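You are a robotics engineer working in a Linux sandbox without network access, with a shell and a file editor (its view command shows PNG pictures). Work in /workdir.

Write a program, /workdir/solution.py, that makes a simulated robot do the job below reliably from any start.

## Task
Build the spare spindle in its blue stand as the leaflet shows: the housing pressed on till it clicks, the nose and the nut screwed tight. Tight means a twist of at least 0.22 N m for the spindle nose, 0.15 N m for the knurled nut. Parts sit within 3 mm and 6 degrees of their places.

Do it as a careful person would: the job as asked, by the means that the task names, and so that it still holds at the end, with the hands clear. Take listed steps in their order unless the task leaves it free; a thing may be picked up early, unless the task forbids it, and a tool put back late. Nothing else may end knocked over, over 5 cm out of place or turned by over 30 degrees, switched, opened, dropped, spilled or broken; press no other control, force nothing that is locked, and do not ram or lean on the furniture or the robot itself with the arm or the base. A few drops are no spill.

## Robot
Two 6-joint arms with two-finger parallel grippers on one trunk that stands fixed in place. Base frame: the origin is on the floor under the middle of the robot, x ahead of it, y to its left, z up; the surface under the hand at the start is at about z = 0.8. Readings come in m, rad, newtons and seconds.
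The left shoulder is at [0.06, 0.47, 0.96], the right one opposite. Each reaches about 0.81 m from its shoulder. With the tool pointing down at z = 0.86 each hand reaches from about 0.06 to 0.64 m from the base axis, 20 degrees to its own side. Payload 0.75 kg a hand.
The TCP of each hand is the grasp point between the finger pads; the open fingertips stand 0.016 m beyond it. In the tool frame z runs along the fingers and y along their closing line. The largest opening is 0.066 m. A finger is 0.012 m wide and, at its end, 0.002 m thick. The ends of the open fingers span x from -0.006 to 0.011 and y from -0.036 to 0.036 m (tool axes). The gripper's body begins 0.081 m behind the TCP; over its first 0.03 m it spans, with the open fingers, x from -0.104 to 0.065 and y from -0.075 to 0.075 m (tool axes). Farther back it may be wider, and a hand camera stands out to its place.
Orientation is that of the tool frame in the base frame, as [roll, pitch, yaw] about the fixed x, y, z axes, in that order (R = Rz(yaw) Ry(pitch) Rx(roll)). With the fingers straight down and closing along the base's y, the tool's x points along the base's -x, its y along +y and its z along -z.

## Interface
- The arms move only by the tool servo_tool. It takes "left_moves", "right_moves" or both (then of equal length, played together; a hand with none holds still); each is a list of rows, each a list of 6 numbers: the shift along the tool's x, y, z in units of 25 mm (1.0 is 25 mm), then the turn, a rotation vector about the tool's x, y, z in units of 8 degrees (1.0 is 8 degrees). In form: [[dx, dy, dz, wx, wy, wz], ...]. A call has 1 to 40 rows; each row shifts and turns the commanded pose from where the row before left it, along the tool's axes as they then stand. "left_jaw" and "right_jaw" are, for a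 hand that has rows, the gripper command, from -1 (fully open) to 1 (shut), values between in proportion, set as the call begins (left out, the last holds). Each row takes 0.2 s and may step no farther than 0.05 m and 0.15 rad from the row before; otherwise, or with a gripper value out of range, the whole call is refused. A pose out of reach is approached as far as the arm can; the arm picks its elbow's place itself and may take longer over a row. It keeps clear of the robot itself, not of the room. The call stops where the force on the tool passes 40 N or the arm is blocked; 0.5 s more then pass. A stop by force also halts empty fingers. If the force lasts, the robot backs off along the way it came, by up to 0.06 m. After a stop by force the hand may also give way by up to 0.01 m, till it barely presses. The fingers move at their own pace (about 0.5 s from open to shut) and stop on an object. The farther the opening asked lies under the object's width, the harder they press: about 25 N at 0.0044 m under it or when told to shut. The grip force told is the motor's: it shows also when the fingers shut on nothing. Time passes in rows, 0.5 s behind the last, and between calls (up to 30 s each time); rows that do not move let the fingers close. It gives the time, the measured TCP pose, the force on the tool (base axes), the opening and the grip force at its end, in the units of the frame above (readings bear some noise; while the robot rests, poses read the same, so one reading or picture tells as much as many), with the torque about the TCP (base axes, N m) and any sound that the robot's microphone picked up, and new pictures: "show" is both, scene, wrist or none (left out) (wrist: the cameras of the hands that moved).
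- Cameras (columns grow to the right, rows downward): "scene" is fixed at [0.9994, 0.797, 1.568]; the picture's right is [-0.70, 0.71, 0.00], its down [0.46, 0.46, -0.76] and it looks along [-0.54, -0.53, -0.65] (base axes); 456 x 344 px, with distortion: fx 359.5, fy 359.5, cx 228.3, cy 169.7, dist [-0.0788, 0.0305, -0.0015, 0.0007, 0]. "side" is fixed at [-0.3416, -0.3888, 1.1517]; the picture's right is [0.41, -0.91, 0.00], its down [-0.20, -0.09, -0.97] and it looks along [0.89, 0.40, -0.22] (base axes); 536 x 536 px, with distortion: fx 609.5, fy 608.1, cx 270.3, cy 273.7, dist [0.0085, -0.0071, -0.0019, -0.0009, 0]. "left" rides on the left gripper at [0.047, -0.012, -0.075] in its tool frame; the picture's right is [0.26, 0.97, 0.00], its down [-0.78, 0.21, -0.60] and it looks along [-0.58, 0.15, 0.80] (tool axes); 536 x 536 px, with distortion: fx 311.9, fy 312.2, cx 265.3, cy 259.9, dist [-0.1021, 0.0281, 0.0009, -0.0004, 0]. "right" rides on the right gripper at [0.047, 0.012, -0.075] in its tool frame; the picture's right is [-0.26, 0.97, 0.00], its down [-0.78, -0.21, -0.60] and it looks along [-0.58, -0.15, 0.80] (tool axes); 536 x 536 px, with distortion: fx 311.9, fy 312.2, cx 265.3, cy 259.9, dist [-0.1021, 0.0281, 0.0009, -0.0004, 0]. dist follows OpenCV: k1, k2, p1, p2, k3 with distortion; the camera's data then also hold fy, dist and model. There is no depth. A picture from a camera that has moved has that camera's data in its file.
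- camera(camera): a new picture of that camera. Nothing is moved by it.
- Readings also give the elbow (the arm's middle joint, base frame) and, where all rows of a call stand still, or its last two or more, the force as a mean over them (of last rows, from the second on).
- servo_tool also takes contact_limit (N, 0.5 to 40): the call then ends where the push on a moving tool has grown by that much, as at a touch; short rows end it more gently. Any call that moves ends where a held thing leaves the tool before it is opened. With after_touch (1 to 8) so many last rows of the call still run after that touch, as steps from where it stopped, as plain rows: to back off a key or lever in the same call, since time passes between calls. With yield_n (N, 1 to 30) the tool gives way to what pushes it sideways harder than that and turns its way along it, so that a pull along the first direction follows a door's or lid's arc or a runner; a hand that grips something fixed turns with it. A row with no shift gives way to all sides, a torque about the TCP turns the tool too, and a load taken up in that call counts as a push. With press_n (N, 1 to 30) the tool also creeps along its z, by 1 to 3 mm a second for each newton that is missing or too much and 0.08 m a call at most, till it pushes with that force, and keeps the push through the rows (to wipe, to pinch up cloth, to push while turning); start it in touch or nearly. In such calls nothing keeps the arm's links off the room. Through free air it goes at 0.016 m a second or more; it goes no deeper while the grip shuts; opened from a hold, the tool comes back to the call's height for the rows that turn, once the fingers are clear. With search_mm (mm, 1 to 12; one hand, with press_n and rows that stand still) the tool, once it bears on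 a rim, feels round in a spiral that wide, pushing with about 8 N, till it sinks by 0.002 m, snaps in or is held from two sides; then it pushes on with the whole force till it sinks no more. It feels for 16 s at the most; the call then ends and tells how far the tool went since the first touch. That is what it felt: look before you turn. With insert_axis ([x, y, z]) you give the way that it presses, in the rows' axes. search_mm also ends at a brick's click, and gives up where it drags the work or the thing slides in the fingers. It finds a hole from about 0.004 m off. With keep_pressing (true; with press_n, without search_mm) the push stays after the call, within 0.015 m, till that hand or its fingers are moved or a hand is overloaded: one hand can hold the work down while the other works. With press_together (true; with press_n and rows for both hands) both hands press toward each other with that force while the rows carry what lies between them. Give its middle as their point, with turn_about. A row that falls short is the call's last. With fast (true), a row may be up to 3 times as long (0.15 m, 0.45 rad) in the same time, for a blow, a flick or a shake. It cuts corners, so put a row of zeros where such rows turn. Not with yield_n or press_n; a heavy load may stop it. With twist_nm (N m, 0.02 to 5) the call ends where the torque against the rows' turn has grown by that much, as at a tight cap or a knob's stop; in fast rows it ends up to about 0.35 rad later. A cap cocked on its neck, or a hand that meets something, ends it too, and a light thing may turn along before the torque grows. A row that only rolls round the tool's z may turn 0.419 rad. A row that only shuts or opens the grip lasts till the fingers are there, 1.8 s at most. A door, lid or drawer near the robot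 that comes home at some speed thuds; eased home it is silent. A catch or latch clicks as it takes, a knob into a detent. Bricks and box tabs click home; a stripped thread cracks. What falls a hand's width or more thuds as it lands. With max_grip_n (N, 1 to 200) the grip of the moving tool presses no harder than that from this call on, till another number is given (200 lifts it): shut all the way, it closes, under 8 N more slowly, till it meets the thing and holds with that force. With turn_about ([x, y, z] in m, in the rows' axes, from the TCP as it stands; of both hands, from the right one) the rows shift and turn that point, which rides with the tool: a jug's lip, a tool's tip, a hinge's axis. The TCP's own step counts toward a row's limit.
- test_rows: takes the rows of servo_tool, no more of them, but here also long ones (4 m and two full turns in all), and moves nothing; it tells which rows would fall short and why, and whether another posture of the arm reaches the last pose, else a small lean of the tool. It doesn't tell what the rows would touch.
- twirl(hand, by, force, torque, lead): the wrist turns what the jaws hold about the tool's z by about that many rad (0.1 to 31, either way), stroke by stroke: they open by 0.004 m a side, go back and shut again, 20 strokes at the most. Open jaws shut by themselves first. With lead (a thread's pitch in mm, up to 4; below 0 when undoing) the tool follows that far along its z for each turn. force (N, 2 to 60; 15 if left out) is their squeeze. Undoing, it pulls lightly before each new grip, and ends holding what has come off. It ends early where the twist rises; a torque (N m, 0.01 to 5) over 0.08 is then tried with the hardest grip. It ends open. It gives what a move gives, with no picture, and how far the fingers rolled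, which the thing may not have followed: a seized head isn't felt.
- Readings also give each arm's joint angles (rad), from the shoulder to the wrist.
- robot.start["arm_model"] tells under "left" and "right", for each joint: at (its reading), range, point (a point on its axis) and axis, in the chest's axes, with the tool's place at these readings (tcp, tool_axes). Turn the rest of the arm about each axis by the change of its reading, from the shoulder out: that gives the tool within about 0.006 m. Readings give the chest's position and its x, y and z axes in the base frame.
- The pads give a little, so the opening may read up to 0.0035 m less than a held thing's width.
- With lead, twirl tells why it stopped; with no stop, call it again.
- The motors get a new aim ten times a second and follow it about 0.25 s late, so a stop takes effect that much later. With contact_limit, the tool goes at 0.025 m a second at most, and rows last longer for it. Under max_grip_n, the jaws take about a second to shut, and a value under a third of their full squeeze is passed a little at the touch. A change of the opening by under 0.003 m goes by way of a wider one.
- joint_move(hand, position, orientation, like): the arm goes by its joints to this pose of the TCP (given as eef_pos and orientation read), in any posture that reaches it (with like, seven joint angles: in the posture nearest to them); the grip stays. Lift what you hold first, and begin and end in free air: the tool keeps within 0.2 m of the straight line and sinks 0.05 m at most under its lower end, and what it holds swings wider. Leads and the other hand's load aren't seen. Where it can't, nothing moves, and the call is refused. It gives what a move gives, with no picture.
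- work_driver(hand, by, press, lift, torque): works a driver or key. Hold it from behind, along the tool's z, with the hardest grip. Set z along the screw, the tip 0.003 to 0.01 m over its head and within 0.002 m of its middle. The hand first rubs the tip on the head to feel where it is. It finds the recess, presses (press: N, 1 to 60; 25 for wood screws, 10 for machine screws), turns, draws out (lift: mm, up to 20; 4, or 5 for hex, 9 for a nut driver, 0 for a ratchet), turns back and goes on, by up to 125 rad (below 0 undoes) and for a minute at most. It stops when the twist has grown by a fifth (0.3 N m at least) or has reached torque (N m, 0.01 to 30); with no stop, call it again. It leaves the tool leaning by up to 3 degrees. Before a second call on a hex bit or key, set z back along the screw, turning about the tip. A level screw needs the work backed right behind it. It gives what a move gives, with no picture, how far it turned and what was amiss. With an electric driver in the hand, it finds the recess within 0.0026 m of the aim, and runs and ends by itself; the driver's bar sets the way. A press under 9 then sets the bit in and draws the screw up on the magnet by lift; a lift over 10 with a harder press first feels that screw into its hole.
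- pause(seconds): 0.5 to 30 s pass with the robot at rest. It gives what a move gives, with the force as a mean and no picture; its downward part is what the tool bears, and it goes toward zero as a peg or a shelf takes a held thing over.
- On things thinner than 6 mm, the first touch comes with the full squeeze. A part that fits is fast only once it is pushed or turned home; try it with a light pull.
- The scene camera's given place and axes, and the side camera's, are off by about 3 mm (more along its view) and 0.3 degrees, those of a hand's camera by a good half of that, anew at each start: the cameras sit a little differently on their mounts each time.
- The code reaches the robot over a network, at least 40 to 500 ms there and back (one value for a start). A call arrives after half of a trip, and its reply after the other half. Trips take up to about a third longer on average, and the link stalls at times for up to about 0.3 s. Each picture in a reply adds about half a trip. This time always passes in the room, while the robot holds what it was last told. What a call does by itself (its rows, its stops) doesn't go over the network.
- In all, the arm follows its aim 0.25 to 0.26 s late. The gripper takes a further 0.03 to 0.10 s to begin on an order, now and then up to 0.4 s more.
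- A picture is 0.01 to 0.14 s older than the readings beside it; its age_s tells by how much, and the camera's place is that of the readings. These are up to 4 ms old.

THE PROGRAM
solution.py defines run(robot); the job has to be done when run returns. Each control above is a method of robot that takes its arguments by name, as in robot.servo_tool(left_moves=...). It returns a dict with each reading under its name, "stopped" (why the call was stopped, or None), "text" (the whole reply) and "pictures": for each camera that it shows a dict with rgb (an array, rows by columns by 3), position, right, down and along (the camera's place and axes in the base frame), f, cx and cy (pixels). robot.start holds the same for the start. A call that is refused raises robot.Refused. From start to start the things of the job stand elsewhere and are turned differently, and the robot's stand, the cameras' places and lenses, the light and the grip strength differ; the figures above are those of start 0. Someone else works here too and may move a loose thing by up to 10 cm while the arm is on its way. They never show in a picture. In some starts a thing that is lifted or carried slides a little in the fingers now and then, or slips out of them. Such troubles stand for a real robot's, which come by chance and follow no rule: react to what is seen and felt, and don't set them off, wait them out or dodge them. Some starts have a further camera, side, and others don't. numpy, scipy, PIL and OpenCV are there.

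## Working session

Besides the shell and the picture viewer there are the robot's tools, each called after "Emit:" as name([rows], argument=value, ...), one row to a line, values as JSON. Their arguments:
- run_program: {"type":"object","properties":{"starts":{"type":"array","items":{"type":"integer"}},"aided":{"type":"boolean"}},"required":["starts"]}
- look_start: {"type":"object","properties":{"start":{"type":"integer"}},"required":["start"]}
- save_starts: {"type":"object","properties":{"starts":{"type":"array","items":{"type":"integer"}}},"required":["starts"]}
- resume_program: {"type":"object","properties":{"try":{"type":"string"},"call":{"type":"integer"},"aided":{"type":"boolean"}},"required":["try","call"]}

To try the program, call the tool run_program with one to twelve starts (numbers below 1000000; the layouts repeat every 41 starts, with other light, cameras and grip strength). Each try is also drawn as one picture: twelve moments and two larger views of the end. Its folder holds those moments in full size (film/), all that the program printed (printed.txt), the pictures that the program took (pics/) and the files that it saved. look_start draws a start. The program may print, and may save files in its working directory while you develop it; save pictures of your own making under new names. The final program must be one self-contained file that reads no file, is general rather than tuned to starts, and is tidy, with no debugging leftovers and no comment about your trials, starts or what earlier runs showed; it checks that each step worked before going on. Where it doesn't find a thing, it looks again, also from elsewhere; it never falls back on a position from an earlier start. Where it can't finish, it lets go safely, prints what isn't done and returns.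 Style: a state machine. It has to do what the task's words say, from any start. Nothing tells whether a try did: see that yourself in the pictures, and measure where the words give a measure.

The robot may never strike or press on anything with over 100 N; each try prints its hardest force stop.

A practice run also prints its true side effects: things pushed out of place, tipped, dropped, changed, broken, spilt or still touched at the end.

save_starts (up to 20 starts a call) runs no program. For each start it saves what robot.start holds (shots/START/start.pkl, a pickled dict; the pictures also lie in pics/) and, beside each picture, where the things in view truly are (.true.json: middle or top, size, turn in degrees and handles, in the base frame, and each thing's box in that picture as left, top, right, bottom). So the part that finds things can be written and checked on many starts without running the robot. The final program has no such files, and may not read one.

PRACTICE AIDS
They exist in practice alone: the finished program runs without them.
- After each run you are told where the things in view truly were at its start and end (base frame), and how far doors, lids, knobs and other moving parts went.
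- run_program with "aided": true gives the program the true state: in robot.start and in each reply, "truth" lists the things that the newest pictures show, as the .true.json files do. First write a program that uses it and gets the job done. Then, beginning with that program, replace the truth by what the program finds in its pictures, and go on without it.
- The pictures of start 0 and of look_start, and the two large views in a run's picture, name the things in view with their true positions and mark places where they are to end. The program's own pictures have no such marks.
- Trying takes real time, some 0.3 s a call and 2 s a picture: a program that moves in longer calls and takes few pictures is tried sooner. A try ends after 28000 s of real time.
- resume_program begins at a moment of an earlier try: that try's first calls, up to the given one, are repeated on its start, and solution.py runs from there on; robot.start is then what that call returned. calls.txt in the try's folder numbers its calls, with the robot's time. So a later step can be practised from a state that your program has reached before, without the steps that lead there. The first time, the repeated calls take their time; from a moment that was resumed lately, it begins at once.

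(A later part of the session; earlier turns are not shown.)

```bash
cd /workdir; ls src; wc -l src/*; cat src/7*.py
```

```text
10_geometry.py
20_shapes.py
30_kit.py
40_vision.py
50_arm.py
60_cell.py
65_finding.py
66_spotting.py
68_looking.py
70_skills.py
80_threads.py
90_job.py
   119 src/10_geometry.py
   194 src/20_shapes.py
   125 src/30_kit.py
   170 src/40_vision.py
   328 src/50_arm.py
   279 src/60_cell.py
    56 src/65_finding.py
   193 src/66_spotting.py
   125 src/68_looking.py
   309 src/70_skills.py
   174 src/80_threads.py
   300 src/90_job.py
  2372 total
# ---------------------------------------------------------------- taking and placing

class Grip:
    """A way to take a part: the arm, its heading and lean about the part's axis, and the play between the fingers."""

    def __init__(self, part, arm, heading, lean, play):
        self.part, self.arm, self.lean = part, arm, lean
        self.opening = min(FULL_OPENING, part.width + play)
        self.on_part = backed_off(leaning(UP * part.grip, heading, lean), -2.5 * MM * (abs(part.axis[2]) < 0.5))

    def tool(self, height=0.0):
        """The tool's pose at a height on its way down, which runs in the plane of the fingers."""
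        tool = self.part.pose @ self.on_part
        if height:
            way, across = self.arm.slant(self.arm.joints_for(tool), 0), tool[:3, 1]
            tool = shifted(tool, -height * (way - across * (way @ across)))
        return tool

    def gap(self, cell, cloud):
        """How far the hand keeps from the cloud on its way down, up to 3 mm; nought if the arm cannot go that way."""
        gap = 3 * MM
        for height in (0, 0.02, 0.06):
            q = self.arm.joints_for(self.tool(height))
            gap = min(gap, cell.clearance(self.arm, q, cloud, self.opening)) if self.arm.strain(q) < np.inf else 0
            if gap <= 0:
                break
        return gap


def best_placing(cell, arm, part, in_hand, poses):
    """The cheapest turn about the part's axis at which the arm can hold it in each of the poses: (cost, turn)."""
    cloud, opening, options = cell.cloud(arm, [part], cell.other(arm).parked), part.width + 4 * MM, []
    for turn in np.arange(36) * 10 * DEG:
        tools = [pose @ frame(about_z(turn)) @ inverse(in_hand) for pose in poses]
        joints = [arm.backward(inverse(arm.base) @ tool) for tool in tools]
        options.append((max(arm.strain(q) + arm.toil(q, part.mass) for q in joints), turn, tools))
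    for cost, turn, tools in sorted(options, key=price)[:12]:
        joints = [arm.joints_for(tool) for tool in tools] if cost < np.inf else [None]
        if all(arm.strain(q) < np.inf and cell.clearance(arm, q, cloud, opening, False) > 0 for q in joints):
            return cost, turn
    return np.inf, None


def awkwardness(up):
    """The cost of the hand's lean, from the upward direction in its frame. Best is a fair lean with the camera low."""
    return ((np.arctan2(abs(up[0]), -up[2]) / DEG - 38) / 28) ** 2 + 1.5 * (up[0] > 0.2) + 3 * up[1] ** 2


def onto_spindle(cell, arm, part, in_hand, detour):
    """The cost of bringing a part that is held so onto the spindle, and its turn there.

    There is no turn if it is cheaper to set the part down first, with that cost for the detour.
    """
    poses = [frame(None, UP * z) for z in (part.landing + 2 * MM, part.entry + 30 * MM)]
    cost, turn = best_placing(cell, arm, part, in_hand, poses)
    cost += awkwardness(in_hand[:3, 2])
    by_mat = detour + onto_mat(cell, arm, part, in_hand)[0] if cost > detour else np.inf
    return (by_mat, None) if by_mat < cost else (cost, turn)


def onto_mat(cell, arm, part, in_hand):
    """The cost of setting a part that is held so on a free spot of the mat, and its pose there.

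    The spot should also suit the arm that is nearer to the spindle. The part should stand upright, unless it is
    slender; else it should lie with its top toward that arm.
    """
    heir = min(cell.arms, key=lambda other: other.distance(np.zeros(3)) - 0.05 * (other is arm))
    spots = np.mgrid[-0.09:0.1:0.015, -0.25:0.26:0.015, 0:1].reshape(3, -1).T
    room = cdist(spots[:, :2], cell.cloud(arm, [part], cell.other(arm).parked)[:, :2]).min(1) - part.shape.reach
    far = np.maximum(np.maximum(arm.distance(spots) - 0.04, heir.distance(spots)), 0.54)
    unhandy = np.linalg.norm(spots - (-0.05, 0.13 * heir.sign, 0), axis=1)
    spots = spots[np.argsort(4 * far + unhandy - 10 * np.minimum(room, 0.04))]
    for cost, veer in enumerate((None, 0, 45, -45, 90, -90, 135, -135, 180)):
        for spot in spots[:12:4] if cost or not part.holders else ():
            pose = frame(None, spot)
            if cost:
                turn = about_z(heir.heading(spot) + veer * DEG) @ about_y(-np.pi / 2)
                pose = frame(turn, spot + UP * part.shape.radius - turn @ part.shape.middle)
            strain, turn = best_placing(cell, arm, part, in_hand, [pose, shifted(pose, UP * 0.06)])
            if turn is not None:
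                return 0.5 * (cost + strain), pose @ frame(about_z(turn))
    return np.inf, None


def plan_grip(cell, part, detour):
    """The cheapest grip with which one arm can take the part and bring it on; None if there is none."""
    options, onward, faces = [], {}, [part.pose]
    if part.name in TWO_FACED and part.axis[2] < 0.5:
        faces.append(part.pose @ frame(about_y(np.pi), 2 * part.shape.middle))
    leans = np.concatenate([np.arange(20, 160, 7.5), -np.arange(20, 160, 7.5)]) * DEG
    for face, heading, lean in itertools.product(faces, np.arange(0, 360, 10) * DEG, leans):
        tool = face @ leaning(UP * part.grip, heading, lean)
        for arm in cell.arms if tool[2, 2] < -0.3 else ():
            joints = [arm.backward(inverse(arm.base) @ shifted(tool, UP * z)) for z in (0, 0.06)]
            strain = max(arm.strain(q) for q in joints) + 2.5 * arm.toil(joints[0], part.mass)
            options.append((strain + awkwardness(tool[2, :3]), arm, face, heading, lean))
    clouds = {arm: cell.cloud(arm, [part], cell.other(arm).parked) + (0, 0, 0, MM) for arm in cell.arms}
    least, best, best_face = np.inf, None, part.pose
    for cost, arm, part.pose, heading, lean in sorted(options, key=price):
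        for play, risk in ((14 * MM, 0), (9 * MM, 1), (5 * MM, 3)):
            if cost + risk + onward.get((arm, lean), 0) < least:
                grip = Grip(part, arm, heading, lean, play)
                gap = grip.gap(cell, clouds[arm])
                if gap > 0:
                    if (arm, lean) not in onward:
                        onward[arm, lean] = onto_spindle(cell, arm, part, inverse(grip.on_part), detour)[0]
                    total = cost + risk + onward[arm, lean] + 2 * (1 - gap / (3 * MM))
                    if total < least:
                        least, best, best_face = total, grip, part.pose
    part.pose = best_face
    note("plan", part.name, round(least, 2), *([best.arm.side, round(best.lean / DEG), round(best.opening * 1e3)] if best else []))
    return best


def hemmed_in(cell, part):
    """Tells if there will be no grip on the part any more, once those before it stand on the spindle."""
    if np.hypot(*part.middle[:2]) > 0.14:
        return False
    order = list(cell.parts.values())
    poses = {earlier: earlier.pose for earlier in order[:order.index(part)]}
    for earlier in poses:
        earlier.pose = frame(None, UP * earlier.seat)
    grip = plan_grip(cell, part, 4)
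    for earlier, pose in poses.items():
        earlier.pose = pose
    return grip is None or grip.opening < min(FULL_OPENING, part.width + 9 * MM)


def take(cell, grip):
    """Comes down on the part and shuts the fingers. Tells if the part was still there, and is held."""
    arm, part = grip.arm, grip.part

    def step(height, turn=(0, 0, 0)):
        cell.nudge(arm, PINCH, apply(grip.tool(height), PINCH), turn)
        note("step", height * 1e3, (apply(arm.tool, PINCH) - apply(grip.tool(height), PINCH)) * 1e3, arm.force)

    arm.jaw = grip.opening
    over = min(apply(part.pose, part.shape.cloud)[:, 2].max() - apply(grip.tool(), PINCH)[2], 25 * MM)
    cell.come_down(arm, grip.tool(over + 28 * MM))
    if not examine(cell, [arm], part, resting_doubt(part.pose, 2 * MM, 3 * DEG)):
        return False
    step(over + 12 * MM, twist_between(arm.tool, grip.tool())[3:])
    step(min(over + 3 * MM, 12 * MM))
    if not examine(cell, [arm], part, resting_doubt(part.pose, MM, 2 * DEG)):
        return False
    step(3 * MM)
    step(0.3 * MM)
    cell.set_jaw(arm, 0, max_grip_n=200)
    note("gripped", arm)
    if not -3.2 * MM < arm.opening - part.width < 2 * MM:
        return False
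    arm.held, arm.in_hand, part.turned = part, inverse(arm.tool) @ part.pose, 0
    return True


def rise(cell, arm, by):
    cell.slide(arm, shifted(arm.tool, UP * by), pace=0.3)


def let_go(cell, arm, opening):
    """Opens the fingers without pressing, and draws them back and up."""
    cell.relax(arm)
    arm.held = None
    cell.set_jaw(arm, min(opening, FULL_OPENING))
    away, cloud = -unit(arm.tool[:3, 2] * (1, 1, 0)), cell.cloud(arm)
    paths = [cell.line(arm, shifted(arm.tool, (back * away + up * UP) * MM))
             for back, up in ((50, 45), (50, 15), (20, 45), (0, 45))]
    cell.follow({arm: max(paths, key=lambda path: min(cell.clearance(arm, path[-1], cloud), 3 * MM))}, pace=0.4)


def draw_back(cell, arm, opening, by):
    """Opens the fingers without pressing, and draws them straight back."""
    cell.relax(arm)
    cell.set_jaw(arm, min(opening, FULL_OPENING), max_grip_n=200)
    cell.slide(arm, backed_off(arm.tool, by), pace=0.4)


def free_hands(cell):
    """Opens and draws back each hand that carries nothing but is shut or close to something, the upper one first."""
    for arm in sorted(cell.arms, key=lambda arm: -arm.tool[2, 3]):
        if not arm.held and (arm.jaw == 0 or cell.clearance(arm, arm.q, cell.cloud(arm)) < 8 * MM):
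            draw_back(cell, arm, max(arm.jaw, arm.opening + 14 * MM), 45 * MM)


def guide_of(cell, part):
    return cell.parts.get(GUIDES.get(part.name, "rotor"))


def centre_line(cell, part, z):
    """The point at that height of the line along which a part goes in."""
    guide = guide_of(cell, part)
    if guide is None:
        return UP * z
    if guide.name == "rotor":
        return guide.place + guide.axis * (z - guide.place[2]) / guide.axis[2]
    return np.append(guide.middle[:2], z)


def on_spindle(part):
    return np.hypot(*part.place[:2]) < 15 * MM and part.place[2] < part.entry + 12 * MM


def astray(cell, part, way, by, tilt):
    """Tells if the part tilts, or is off the way that leads to the mouth of its seat."""
    miss = part.place - centre_line(cell, part, part.entry)
    return np.linalg.norm(miss + way * miss[2]) > by or angle_between(part.axis, UP) > tilt


def glide_in(cell, arm, eyes, way):
    """Brings the held part's foot down onto the mouth of its seat. Tells if the pictures showed it there."""
    part = arm.held

    def goal(height):
        return centre_line(cell, part, part.entry) - way * height * MM

    def step(height):
        height = min(height, max((part.place[2] - part.entry) / MM, 3.5 if height > 5 else 0.3))
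        cell.nudge(arm, arm.in_hand[:3, 3], goal(height), cross(part.axis, UP) * (height > 3.5))
        note("glide", round(height, 1), (part.place - goal(height)) * 1e3, part.axis[:2] / DEG)

    step(14)
    for _ in range(3):
        step(7.5)
        seen = examine(cell, eyes, part, spread(0.8 * MM, 1.2 * DEG), guide_of(cell, part))
        if seen and not astray(cell, part, way, 3 * MM, 2.5 * DEG):
            break
    else:
        return False
    for height in (3.5, 1.5, 0.3):
        step(height)
    return True


def lower(cell, arm, lightly):
    """Lowers the held part along its line in short steps, if lightly only to just over its seat. Tells if it bears."""
    part, free_force, stalled = arm.held, arm.force[2], 0
    line, floor = functools.partial(centre_line, cell, part), part.landing + 2 * MM * lightly
    for _ in range(45):
        z, before = part.place[2], arm.q
        if lightly and z < floor + 1.2 * MM:
            return False
        ahead = max([floor] + [height for height in part.narrows if height < z + 4 * MM])
        step = 2 * MM if stalled else np.clip((z - ahead) / 1.5, 2 * MM, 10 * MM)
        gain = 0.5 * (z > floor + 2 * MM and not stalled)
        cell.nudge(arm, arm.in_hand[:3, 3], part.place + (line(z - step) - part.place) * (gain, gain, 1),
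                   gain * cross(part.axis, UP), free=False)
        stalled = 0 if z - part.place[2] > 0.5 * step else stalled + 1
        note("lower", (part.place - line(part.place[2]))[:2] * 1e3, round(part.place[2] * 1e3, 1), part.axis[:2] / DEG, arm.force, cell.latched)
        if not stalled:
            arm.learn_band(arm.q - before)
        elif stalled > 6 or arm.force[2] - free_force > 2.5 and stalled >= 3 - (z < floor + 3 * MM) - lightly:
            break
    cell.relax(arm)
    return True


def draw_off(cell, arm):
    """Draws the held part off the spindle again, along its line."""
    part = arm.held
    for _ in range(20):
        if part.place[2] < part.entry + 20 * MM:
            cell.nudge(arm, arm.in_hand[:3, 3], centre_line(cell, part, part.place[2] + 12 * MM), free=False)


def feel_in(cell, arm, press):
    """Lets the robot feel round for the way in, where a part has come to bear on a rim."""
    down = [float(v) for v in -arm.tool[2, :3]]
    cell.servo({arm: [STILL] * 3}, press_n=press, search_mm=3, insert_axis=down)
    note("feel", arm.held.place * 1e3, cell.latched)
    arm.reset_aim()
    cell.relax(arm)


def press_till_click(cell, arm):
    """Presses the housing, which that hand grips, till its catch has taken. Tells if it has."""
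    for force in (3, 5, 7, 10, 14, 18):
        if not cell.latched:
            cell.press(arm, force)
            note("press", arm, force, cell.latched)
            if cell.latched or force > 5:
                cell.relax(arm)
    return cell.latched


def find_on_spindle(cell, eyes, part, height):
    """Fits a part on the spindle, at the height where it belongs or else higher up. Tells if it was seen."""
    for z in dict.fromkeys([height, part.seat, *np.arange(part.landing, part.entry + 4 * MM, 7 * MM)]) if eyes else ():
        part.pose = frame(None, centre_line(cell, part, z))
        if examine(cell, eyes, part, spread([MM, MM, 1.5 * MM], 1.5 * DEG), clearly=True):
            return True
    part.pose = None
    return False


def put_down(cell, arm):
    """Sets the held part down on the mat."""
    part = arm.held
    pose = onto_mat(cell, arm, part, arm.in_hand)[1]
    if pose is None:
        raise Trouble(f"the {part.name} cannot be set down")
    cell.come_down(arm, shifted(pose, UP * 20 * MM) @ inverse(arm.in_hand))
    examine(cell, [arm], part, spread(1.5 * MM, 3 * DEG))
    for height in (10 * MM, 4 * MM, MM, -MM):
        turn = cross(part.axis, pose[:3, 2]) * (height > MM)
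        cell.nudge(arm, arm.in_hand[:3, 3], pose[:3, 3] + UP * height, turn, free=height > 0)
    cell.relax(arm)
    arm.held = None
    cell.set_jaw(arm, min(part.width + 12 * MM, FULL_OPENING))
    rise(cell, arm, 60 * MM)
```

```bash
cd /workdir; cat > dev/mont58.py <<'E'
import sys,cv2,numpy as np
run=sys.argv[1]; out=sys.argv[2]; names=sys.argv[3:]
ims=[]
for n in names:
    im=cv2.imread(f'runs/{run}/pics/{n}.png'); im=cv2.resize(im[60:400,100:440],(400,400),interpolation=cv2.INTER_CUBIC)
    im=np.clip(255*(im/255.)**0.7,0,255).astype(np.uint8)
    cv2.putText(im,n,(5,20),0,0.7,(0,255,255),2); ims.append(im)
while len(ims)%4: ims.append(ims[0]*0)
cv2.imwrite(out,np.vstack([np.hstack(ims[i:i+4]) for i in range(0,len(ims),4)]))
E
python dev/mont58.py 058_start221 dev/m221.png 451_right 454_right 459_right 463_right 463_left 466_left 466_right 473_left 473_right 480_left 480_right 484_left 484_right 485_left 485_right 488_right; awk '$2>770 && $2<900 {printf "%s:%s ", $1,$2}' runs/058_start221/calls.txt; ls runs/058_start221/pics | grep png | tail -170 | head -45| tr '\n' ' '
```

```text
372:771.7 373:775.3 374:776.2 375:777.9 376:779.2 377:780.1 378:781.6 379:782.7 380:783.5 381:784.4 382:785.3 383:786.2 384:787.1 385:788.4 386:789.7 387:791.0 388:792.1 389:793.0 390:794.3 391:795.7 392:800.8 393:801.7 394:806.9 395:811.3 396:812.2 397:818.6 398:819.5 399:829.5 400:833.2 401:834.9 402:835.8 403:837.5 404:838.5 405:839.4 406:840.5 407:841.6 408:843.1 409:846.0 410:846.9 411:853.9 412:855.8 413:859.8 414:860.7 415:862.4 416:863.5 417:864.4 418:865.7 419:866.5 420:867.5 421:868.3 422:869.2 423:870.1 424:871.0 425:880.0 426:880.9 427:881.8 428:882.9 429:883.8 430:884.7 431:887.0 432:888.5 433:893.5 434:894.4 435:895.5 436:897.2 437:899.3 185_right.png 212_left.png 212_right.png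 218_left.png 218_right.png 223_left.png 226_left.png 231_left.png 236_left.png 236_right.png 239_left.png 239_right.png 254_left.png 254_right.png 258_left.png 258_right.png 262_left.png 266_left.png 271_left.png 275_left.png 275_right.png 279_left.png 279_right.png 287_left.png 287_right.png 290_left.png 290_right.png 295_left.png 295_right.png 299_right.png 302_right.png 307_right.png 313_left.png 313_right.png 316_left.png 316_right.png 333_left.png 333_right.png 337_left.png 337_right.png 342_left.png 344_left.png 350_right.png 352_right.png 403_left.png 
```

View /workdir/dev/m221.png

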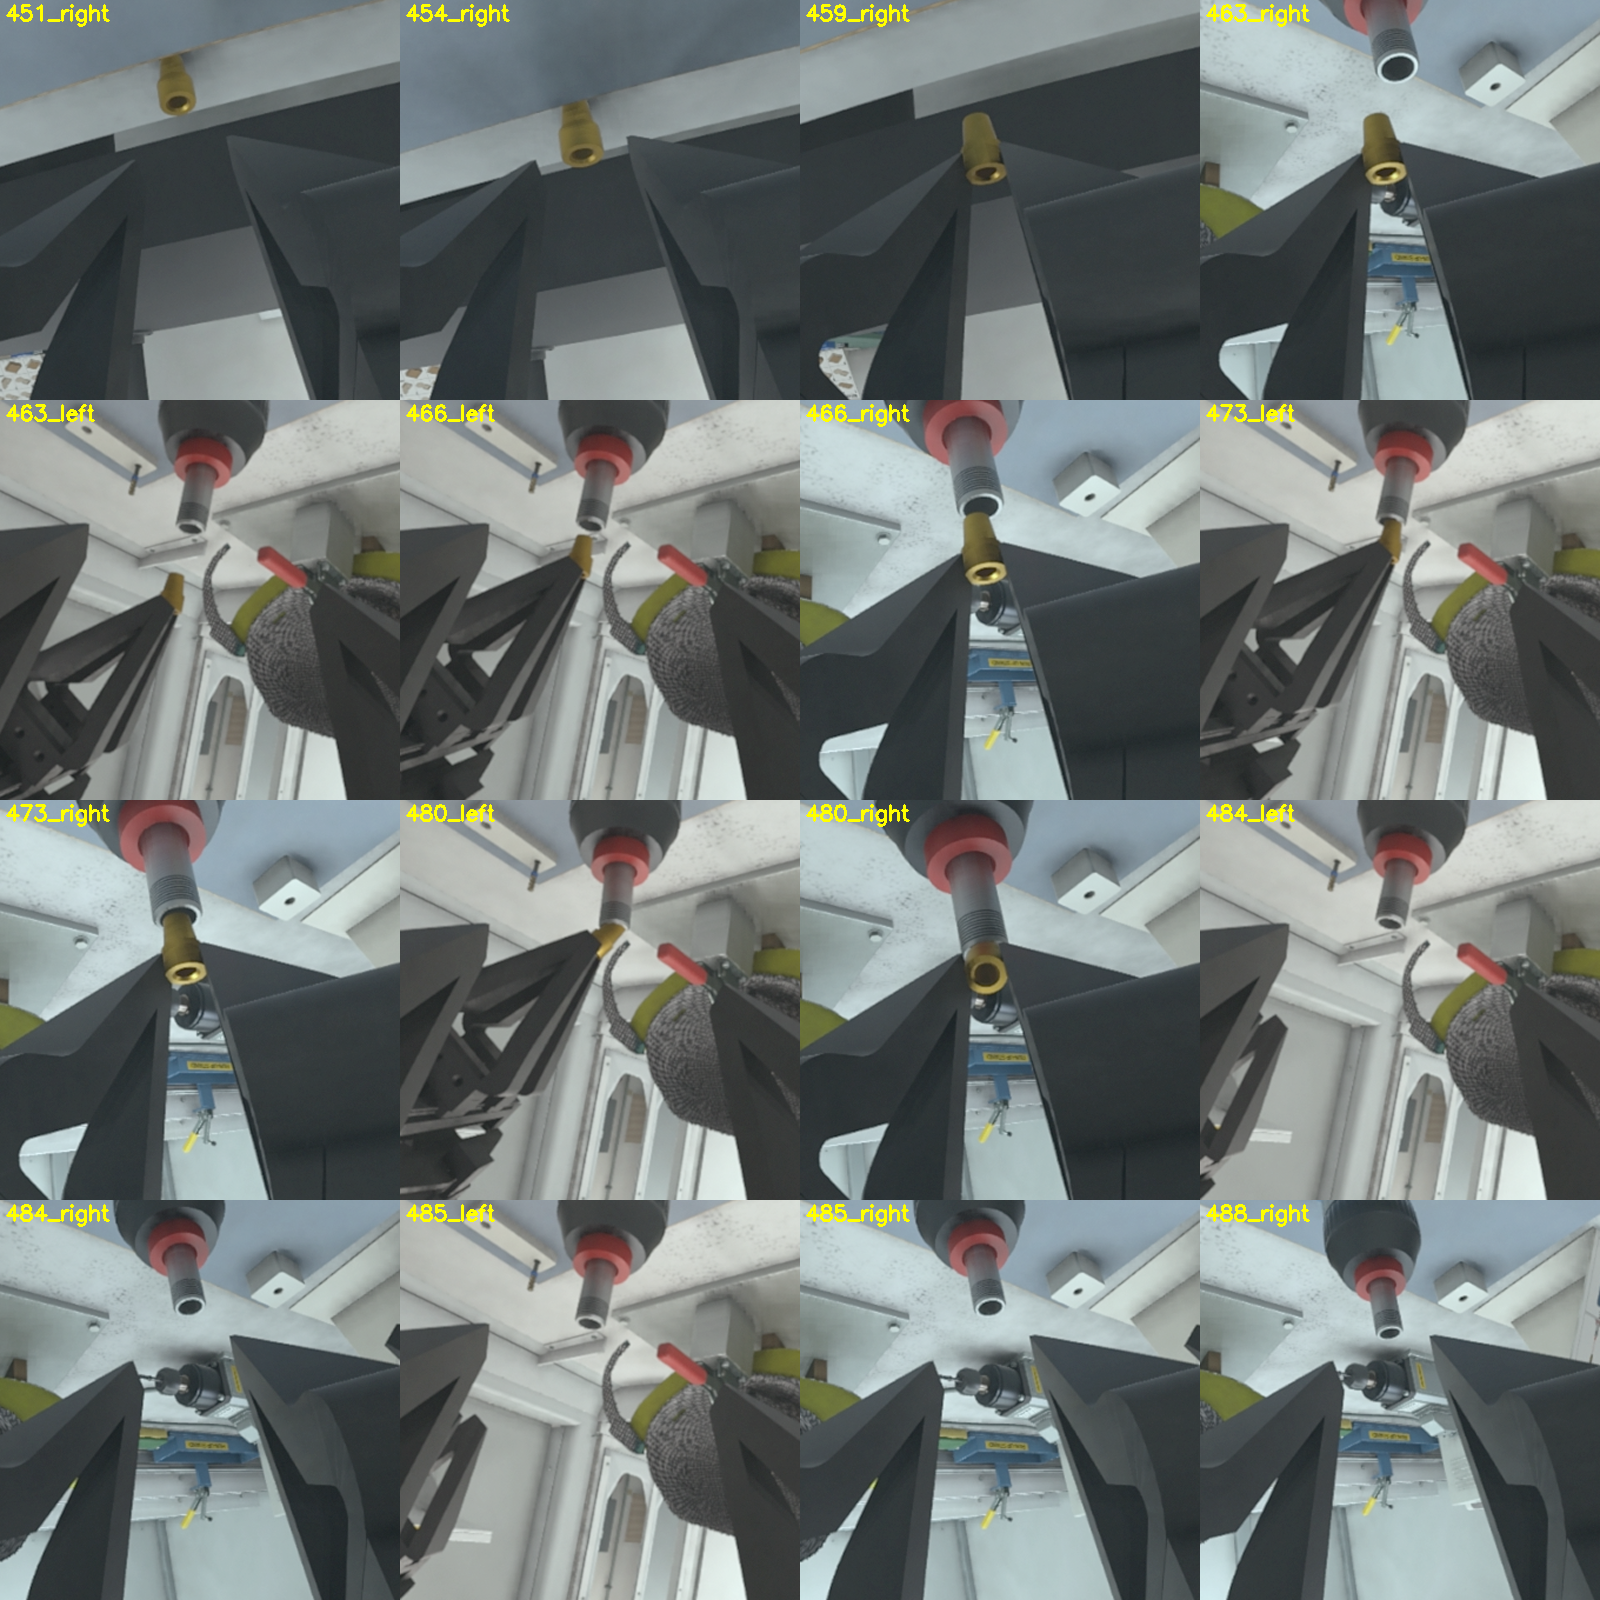

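```bash
cd /workdir; cat src/68_looking.py; cat src/40_vision.py
```

```text
# ---------------------------------------------------------------- looking

# Where the left arm looks to survey the bench (the right one mirrors it): focus, slope, distance, turn of the heading.
SURVEY = [((-20, 90), 60, 300, 30), ((-120, 50), 50, 260, 35), ((-125, 230), 50, 260, 30),
          ((-40, 300), 60, 270, 30), ((40, 230), 60, 270, -10), ((60, 40), 68, 270, 0)]
SEEN = 0.44     # share of a thing's edges that a picture has to show
CLEAR = 0.85    # to be seen clearly, that share as against the share of all known edges


def vantage(cell, arm, focus, slope, distance, aside=20 * DEG, turn=0, reserved=()):
    """Joints from which the arm's camera looks down that slope at the focus; None if there are none.

    `aside` is the line of sight's angle from the fingers: up to 24 degrees it passes ahead of them, beyond that
    between them. `reserved` are further clouds to keep clear of.
    """
    sight = unit(np.array([-np.sin(aside), 0.1 * arm.sign, np.cos(aside)]))
    heading, cloud, options = arm.heading(focus) + turn * arm.sign, np.vstack([cell.cloud(arm), *reserved]), []
    for veer, tilt, back in itertools.product(np.arange(-3, 4), (0, 1, -1, 2, 3), (0, 1, 2, 3)):
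        axes = about_z(heading + veer * 15 * DEG) @ about_y(np.pi / 2 + slope - tilt * 8 * DEG + aside)
        tool = frame(axes, focus - axes @ (sight * (distance + back * 0.03) + arm.mount[:3, 3]))
        cost = 0.3 * veer ** 2 + 0.4 * tilt ** 2 + 0.7 * back ** 2 + arm.strain(arm.backward(inverse(arm.base) @ tool))
        options.append((cost, tool))
    for cost, tool in sorted(options, key=price)[:120]:
        q = arm.joints_for(tool)
        if cost + arm.strain(q) < np.inf and cell.clearance(arm, q, cloud) > 15 * MM:
            return q
    return None


def go_to_vantage(cell, arm, *where, **how):
    """Tells if there was a vantage with a clear way to it."""
    goal = vantage(cell, arm, *where, **how)
    path = None if goal is None else cell.way_to(arm, goal)
    if path:
        cell.drive(arm, path)
    return bool(path)


def sight(cell, arm):
    """A view whose camera pose the fixtures bear out, or None. It calibrates the arm, afresh if need be."""
    picture, trials = cell.pictures(arm)[arm.side], []
    before = arm.errors, arm.doubt, arm.seen_at, arm.calibrated
    if arm.calibrated:
        view = arm.view(picture)
        cell.calibrate({arm: view})
        trials.append((view.agreement + 0.08, view, (arm.errors, arm.doubt, arm.seen_at, True)))
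    for _ in range(2):
        if trials and trials[-1][0] > 0.62:
            break
        arm.forget()
        view = arm.view(picture)
        match_board(view, cell.dice)
        support = cell.measure({arm: view}, widths=(5, 4, 3, 2, 1.3, 0.9, 0.7))
        count, share = support[view, cell.fixtures[3]]
        if count > 100 and share > 0.62:
            trials.append((view.agreement, view, (arm.errors, arm.doubt, arm.seen_at, True)))
    _, view, (arm.errors, arm.doubt, arm.seen_at, arm.calibrated) = max([(0.47, None, before)] + trials, key=merit)
    return view


def sweep(cell, stray):
    """Views of the whole bench. With `stray`, they are taken from somewhat other places."""
    views = []
    for arm in cell.arms:
        cell.park(cell.other(arm))
        for (x, y), slope, distance, turn in SURVEY:
            dx, dy, steeper, veer = stray * cell.dice.uniform(-1, 1, 4)
            focus = np.array([x + 40 * dx, y * arm.sign + 50 * dy, 0]) * MM
            slope, turn = (slope + 10 * steeper) * DEG, (turn + 30 * veer) * DEG
            if go_to_vantage(cell, arm, focus, slope, distance * MM, 14 * DEG, turn):
                views.append(sight(cell, arm))
    return [view for view in views if view]


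def look_around(cell, place, distance):
    """Views of a place on the bench from two sides, by the nearer arm."""
    arm, views = min(cell.arms, key=lambda arm: arm.distance(place)), []
    cell.park(cell.other(arm))
    for slope, turn in ((58, 0), (50, 45)):
        if go_to_vantage(cell, arm, place, slope * DEG, distance, 16 * DEG, turn * DEG):
            views.append(sight(cell, arm))
    return [view for view in views if view]


def look_at_spindle(cell, arm):
    views = cell.views(arm)
    cell.calibrate(views, cell.spindle()[3:])
    if views[arm].agreement < AGREED:
        raise Trouble(f"the {arm.side} camera does not show the spindle where it should be")


def examine(cell, arms, part, doubt, guide=None, clearly=False):
    """Fits a part anew in the arms' pictures, and with it the seated part that guides it. Tells if it was seen.

    A part in a hand is also sought where it may have slid to. If it is not seen, all stays as it was.
    """
    views = cell.views(*arms)
    things, hand = [part] + [guide] * bool(guide), next((arm for arm in arms if arm.held is part), None)
    kept = [(item, dict(vars(item))) for item in things + list(arms) + list(views.values())]
    wide = np.sqrt(doubt[0, 0]) * 312 / np.linalg.norm(part.middle - views[arms[0]].eye)
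    trials = []
    for attempt in range(3 if hand else 1):
        if attempt:
            slide = np.kron(np.eye(2), hand.tool[:3, :3])
            slide = slide @ spread(np.array([5, 0.7, 5]) * MM, np.array([2, 12, 2]) * DEG) @ slide.T
            shift_onto_edges(views.values(), part, slide, [cell.hiders(arm) for arm in views], cell.dice)
        part.doubt = doubt
        if guide:
            guide.doubt = spread([MM, MM, 0.3 * MM], 0.4 * DEG)
        support = cell.measure(views, things, [w for w in (9, 6.5, 4.5) if w < 1.5 * wide] + [3, 2, 1.3, 0.9, 0.7])
        counts, shares = np.array([support[view, part] for view in views.values()]).T
        for thing in things:
            thing.doubt = None
        needed = max(SEEN, clearly * CLEAR * np.mean([view.agreement for view in views.values()]))
        margin = counts @ shares / (counts.sum() + 3) - needed - 0.04 * bool(attempt)
        trials.append((margin, [(item, dict(vars(item))) for item, _ in kept]))
        for item, state in kept:
            vars(item).update(state)
        if margin > 0.1:
            break
    margin, states = max(trials, key=merit)
    if margin > 0:
        for item, state in states:
            vars(item).update(state)
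    return margin > 0
# ---------------------------------------------------------------- pictures

class View:
    """A picture, its lens, and the camera's pose with its covariance."""

    def __init__(self, picture, pose, doubt=None, mask=None):
        self.rgb, self.pose, self.expected, self.doubt = picture["rgb"], pose, pose, doubt
        self.focal = np.array([picture["f"], picture.get("fy", picture["f"])])
        self.centre = np.array([picture["cx"], picture["cy"]])
        self.distortion = np.array(picture.get("dist", np.zeros(5)), float)
        self.size = np.array(self.rgb.shape[1::-1])
        self.smooth = cv2.GaussianBlur(self.rgb.astype(np.float32), (0, 0), 0.7)
        self.mask = np.zeros(self.rgb.shape[:2], np.uint8) if mask is None else mask
        self.agreement = 0.0

    @property
    def eye(self):
        return self.pose[:3, 3]

    def pixels(self, local):
        """Where points of the camera's frame fall in the picture."""
        flat = np.clip(local[..., :2] / np.maximum(local[..., 2:], 1e-3), -2, 2)
        x, y = flat[..., 0], flat[..., 1]
        k1, k2, p1, p2, k3 = self.distortion
        r = x * x + y * y
        gain = 1 + r * (k1 + r * (k2 + r * k3))
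        return np.stack([x * gain + 2 * p1 * x * y + p2 * (r + 2 * x * x),
                         y * gain + p1 * (r + 2 * y * y) + 2 * p2 * x * y], -1) * self.focal + self.centre

    def project(self, points):
        return self.pixels((points - self.eye) @ self.pose[:3, :3])

    def rays(self, pixels):
        lens = np.array([[self.focal[0], 0, self.centre[0]], [0, self.focal[1], self.centre[1]], [0, 0, 1]])
        flat = cv2.undistortPointsIter(np.array(pixels, float).reshape(-1, 1, 2), lens, self.distortion, None, None,
                                       (cv2.TERM_CRITERIA_COUNT, 12, 0)).reshape(-1, 2)
        return unit(np.column_stack([flat, np.ones(len(flat))])) @ self.pose[:3, :3].T

    def on_level(self, pixels, z):
        rays = self.rays(pixels)
        return self.eye + rays * ((z - self.eye[2]) / np.minimum(rays[:, 2:], -1e-3))

    def shows(self, points):
        """Which points fall inside the picture and beside the hand's own fingers."""
        pixels = self.project(points)
        ok = ((points - self.eye) @ self.pose[:3, 2] > 0.02) & (pixels > 3).all(-1) & (pixels < self.size - 4).all(-1)
        ok[ok] = self.mask[pixels[ok, 1].astype(int), pixels[ok, 0].astype(int)] == 0
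        return ok

    def colours(self, pixels):
        pixels = pixels.astype(np.float32)
        return cv2.remap(self.smooth, pixels[..., 0], pixels[..., 1], cv2.INTER_LINEAR, borderMode=cv2.BORDER_REPLICATE)

    def outline(self, thing, hiders=(), spacing=3.0):
        """The visible edges of a thing, in its own frame: points and tangents."""
        eye = apply(inverse(thing.pose), self.eye)
        step = spacing * np.linalg.norm(eye - thing.shape.middle) / self.focal[0]
        points, tangents, normals = thing.shape.edges(eye, step)
        lifted = points + normals * 0.15 * MM
        placed = apply(thing.pose, lifted)
        ok = self.shows(placed)
        ok[ok] = ~thing.shape.hides(lifted[ok], eye)
        for hider in hiders:
            if hider is not thing and ok.any():
                ok[ok] = ~hider.hides(placed[ok], self.eye)
        return points[ok], tangents[ok]

    def across(self, points, tangents):
        """Pixels of edge points, the edges' normals there, and how far a point's shift moves it along that normal."""
        pixels = self.project(points)
        slopes = (self.project(points[:, None] + np.eye(3) * 1e-5) - pixels[:, None]) / 1e-5
        along = unit(np.einsum("nij,ni->nj", slopes, tangents))
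        normals = np.stack([along[:, 1], -along[:, 0]], 1)
        return pixels, normals, np.einsum("nij,nj->ni", slopes, normals)

    def steps(self, pixels, normals, reach):
        """Offsets and strengths (0 to 1) of the steps in colour along each normal."""
        k = np.arange(-reach - 1, reach + 2)
        line = pixels[:, None] + k[:, None] * normals[:, None]
        aside = 1.2 * np.stack([-normals[:, 1], normals[:, 0]], 1)[:, None]
        colour = (self.colours(line) + self.colours(line + aside) + self.colours(line - aside)) / 3
        slope = np.linalg.norm(colour[:, 2:] - colour[:, :-2], axis=2) / 2
        a, b, c = slope[:, :-2], slope[:, 1:-1], slope[:, 2:]
        offsets = k[2:-2] + np.clip(0.5 * (a - c) / np.minimum(a - 2 * b + c, -1e-6), -0.5, 0.5)
        contrast = (b / (colour[:, 2:-2].mean(2) + 25)) ** 2
        return offsets, np.where((b > a) & (b >= c), contrast / (contrast + 0.06 ** 2), 0)

    def edge_maps(self, blur):
        """Blurred edge strength for each of twelve directions."""
        gx, gy = (cv2.Sobel(self.smooth, cv2.CV_32F, *d) / 8 for d in ((1, 0), (0, 1)))
        xx, yy, xy = (gx * gx).sum(2), (gy * gy).sum(2), (gx * gy).sum(2)
        contrast = (xx + yy) / (self.smooth.mean(2) + 25) ** 2
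        strength = contrast / (contrast + 0.06 ** 2) * (self.mask == 0)
        direction = np.arctan2(2 * xy, xx - yy) / 2
        return np.array([cv2.GaussianBlur((strength * np.cos(direction - k * np.pi / 12) ** 8).astype(np.float32),
                                          (0, 0), blur) for k in range(12)])

    def edge_score(self, maps, pixels, normals):
        direction = np.round(np.arctan2(normals[..., 1], normals[..., 0]) * 12 / np.pi).astype(int) % 12
        whole = np.round(pixels).astype(int)
        inside = np.clip(whole, 0, self.size - 1)
        return maps[direction, inside[..., 1], inside[..., 0]] * (whole == inside).all(-1)


def nearest_steps(offsets, strengths, expected, width):
    """Where the picture's edge lies near each expected offset, and how surely there is one."""
    weight = strengths * np.exp(-0.5 * ((offsets - expected[:, None]) / width) ** 2)
    total = weight.sum(1)
    return (weight * offsets).sum(1) / (total + 1e-9), total / (total + 0.15)


def fit(views, things, hiders, widths=(3, 2, 1.3, 0.9, 0.7)):
    """Moves the cameras and things that are in doubt until the things' edges lie on those in the pictures.

    `hiders` lists for each view what may stand in the way. Returns for each view and thing how many edge points
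    were in sight and what share of them was found.
    """
    free = [item for item in list(views) + list(things) if item.doubt is not None]
    slot = {item: np.arange(6 * k, 6 * k + 6) for k, item in enumerate(free)}
    first = {item: item.expected if item in views else item.pose for item in free}
    prior = np.zeros((6 * len(free),) * 2)
    for item in free:
        prior[np.ix_(slot[item], slot[item])] = np.linalg.inv(item.doubt)
    support, outlines, matrix = {}, {}, prior
    for stage, width in enumerate(widths):
        if stage % 2 == 0:
            outlines = {(view, thing): view.outline(thing, hidden, 3.0 if width < 1.5 else 4.5)
                        for view, hidden in zip(views, hiders) for thing in things}
        terms = []
        for (view, thing), (points, tangents) in outlines.items():
            support[view, thing] = (len(points), 0.0)
            if len(points):
                points = apply(thing.pose, points)
                pixels, normals, pull = view.across(points, tangents @ thing.pose[:3, :3].T)
                jacobian = np.zeros((len(points), len(prior)))
                for item, sign in ((view, -1), (thing, 1)):
                    if item in slot:
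                        jacobian[:, slot[item]] = sign * np.hstack([pull, cross(points - item.pose[:3, 3], pull)])
                terms.append((view, thing, jacobian, *view.steps(pixels, normals, int(2.5 * width + 2))))
        so_far = np.concatenate([twist_between(first[item], item.pose) for item in free] + [[]])
        change = np.zeros(len(prior))
        for _ in range(5):
            matrix, vector = prior.copy(), -prior @ so_far
            for view, thing, jacobian, offsets, strengths in terms:
                offset, sure = nearest_steps(offsets, strengths, jacobian @ change, width)
                weighted = jacobian.T * sure / (2 * width) ** 2
                matrix += weighted @ jacobian
                vector += weighted @ offset
                support[view, thing] = (len(sure), sure.mean())
            change = np.linalg.solve(matrix, vector)
        for item in free:
            item.pose = moved(item.pose, change[slot[item]])
    doubt = np.linalg.inv(matrix)
    for item in free:
        item.doubt = doubt[np.ix_(slot[item], slot[item])]
    return support


def turn_onto_edges(view, things, pivot, span, step):
    """Turns the camera about a pivot, within a span, to where the things' edges match best."""
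    outlines = [(thing, *view.outline(thing, things, 7.0)) for thing in things]
    points = np.vstack([apply(thing.pose, p) for thing, p, _ in outlines])
    if len(points) == 0:
        return
    normals = view.across(points, np.vstack([t @ thing.pose[:3, :3].T for thing, _, t in outlines]))[1]
    maps = view.edge_maps(0.45 * step * view.focal[0])
    turns = Rotation.from_rotvec(list(itertools.product(np.arange(-span, span + 1e-6, step), repeat=3))).as_matrix()
    scores = np.concatenate([view.edge_score(maps, view.project((points - pivot) @ batch + pivot), normals).sum(1)
                             for batch in np.array_split(turns, 1 + len(turns) // 200)])
    view.pose = turned_about(view.pose, pivot, turns[scores.argmax()])
```

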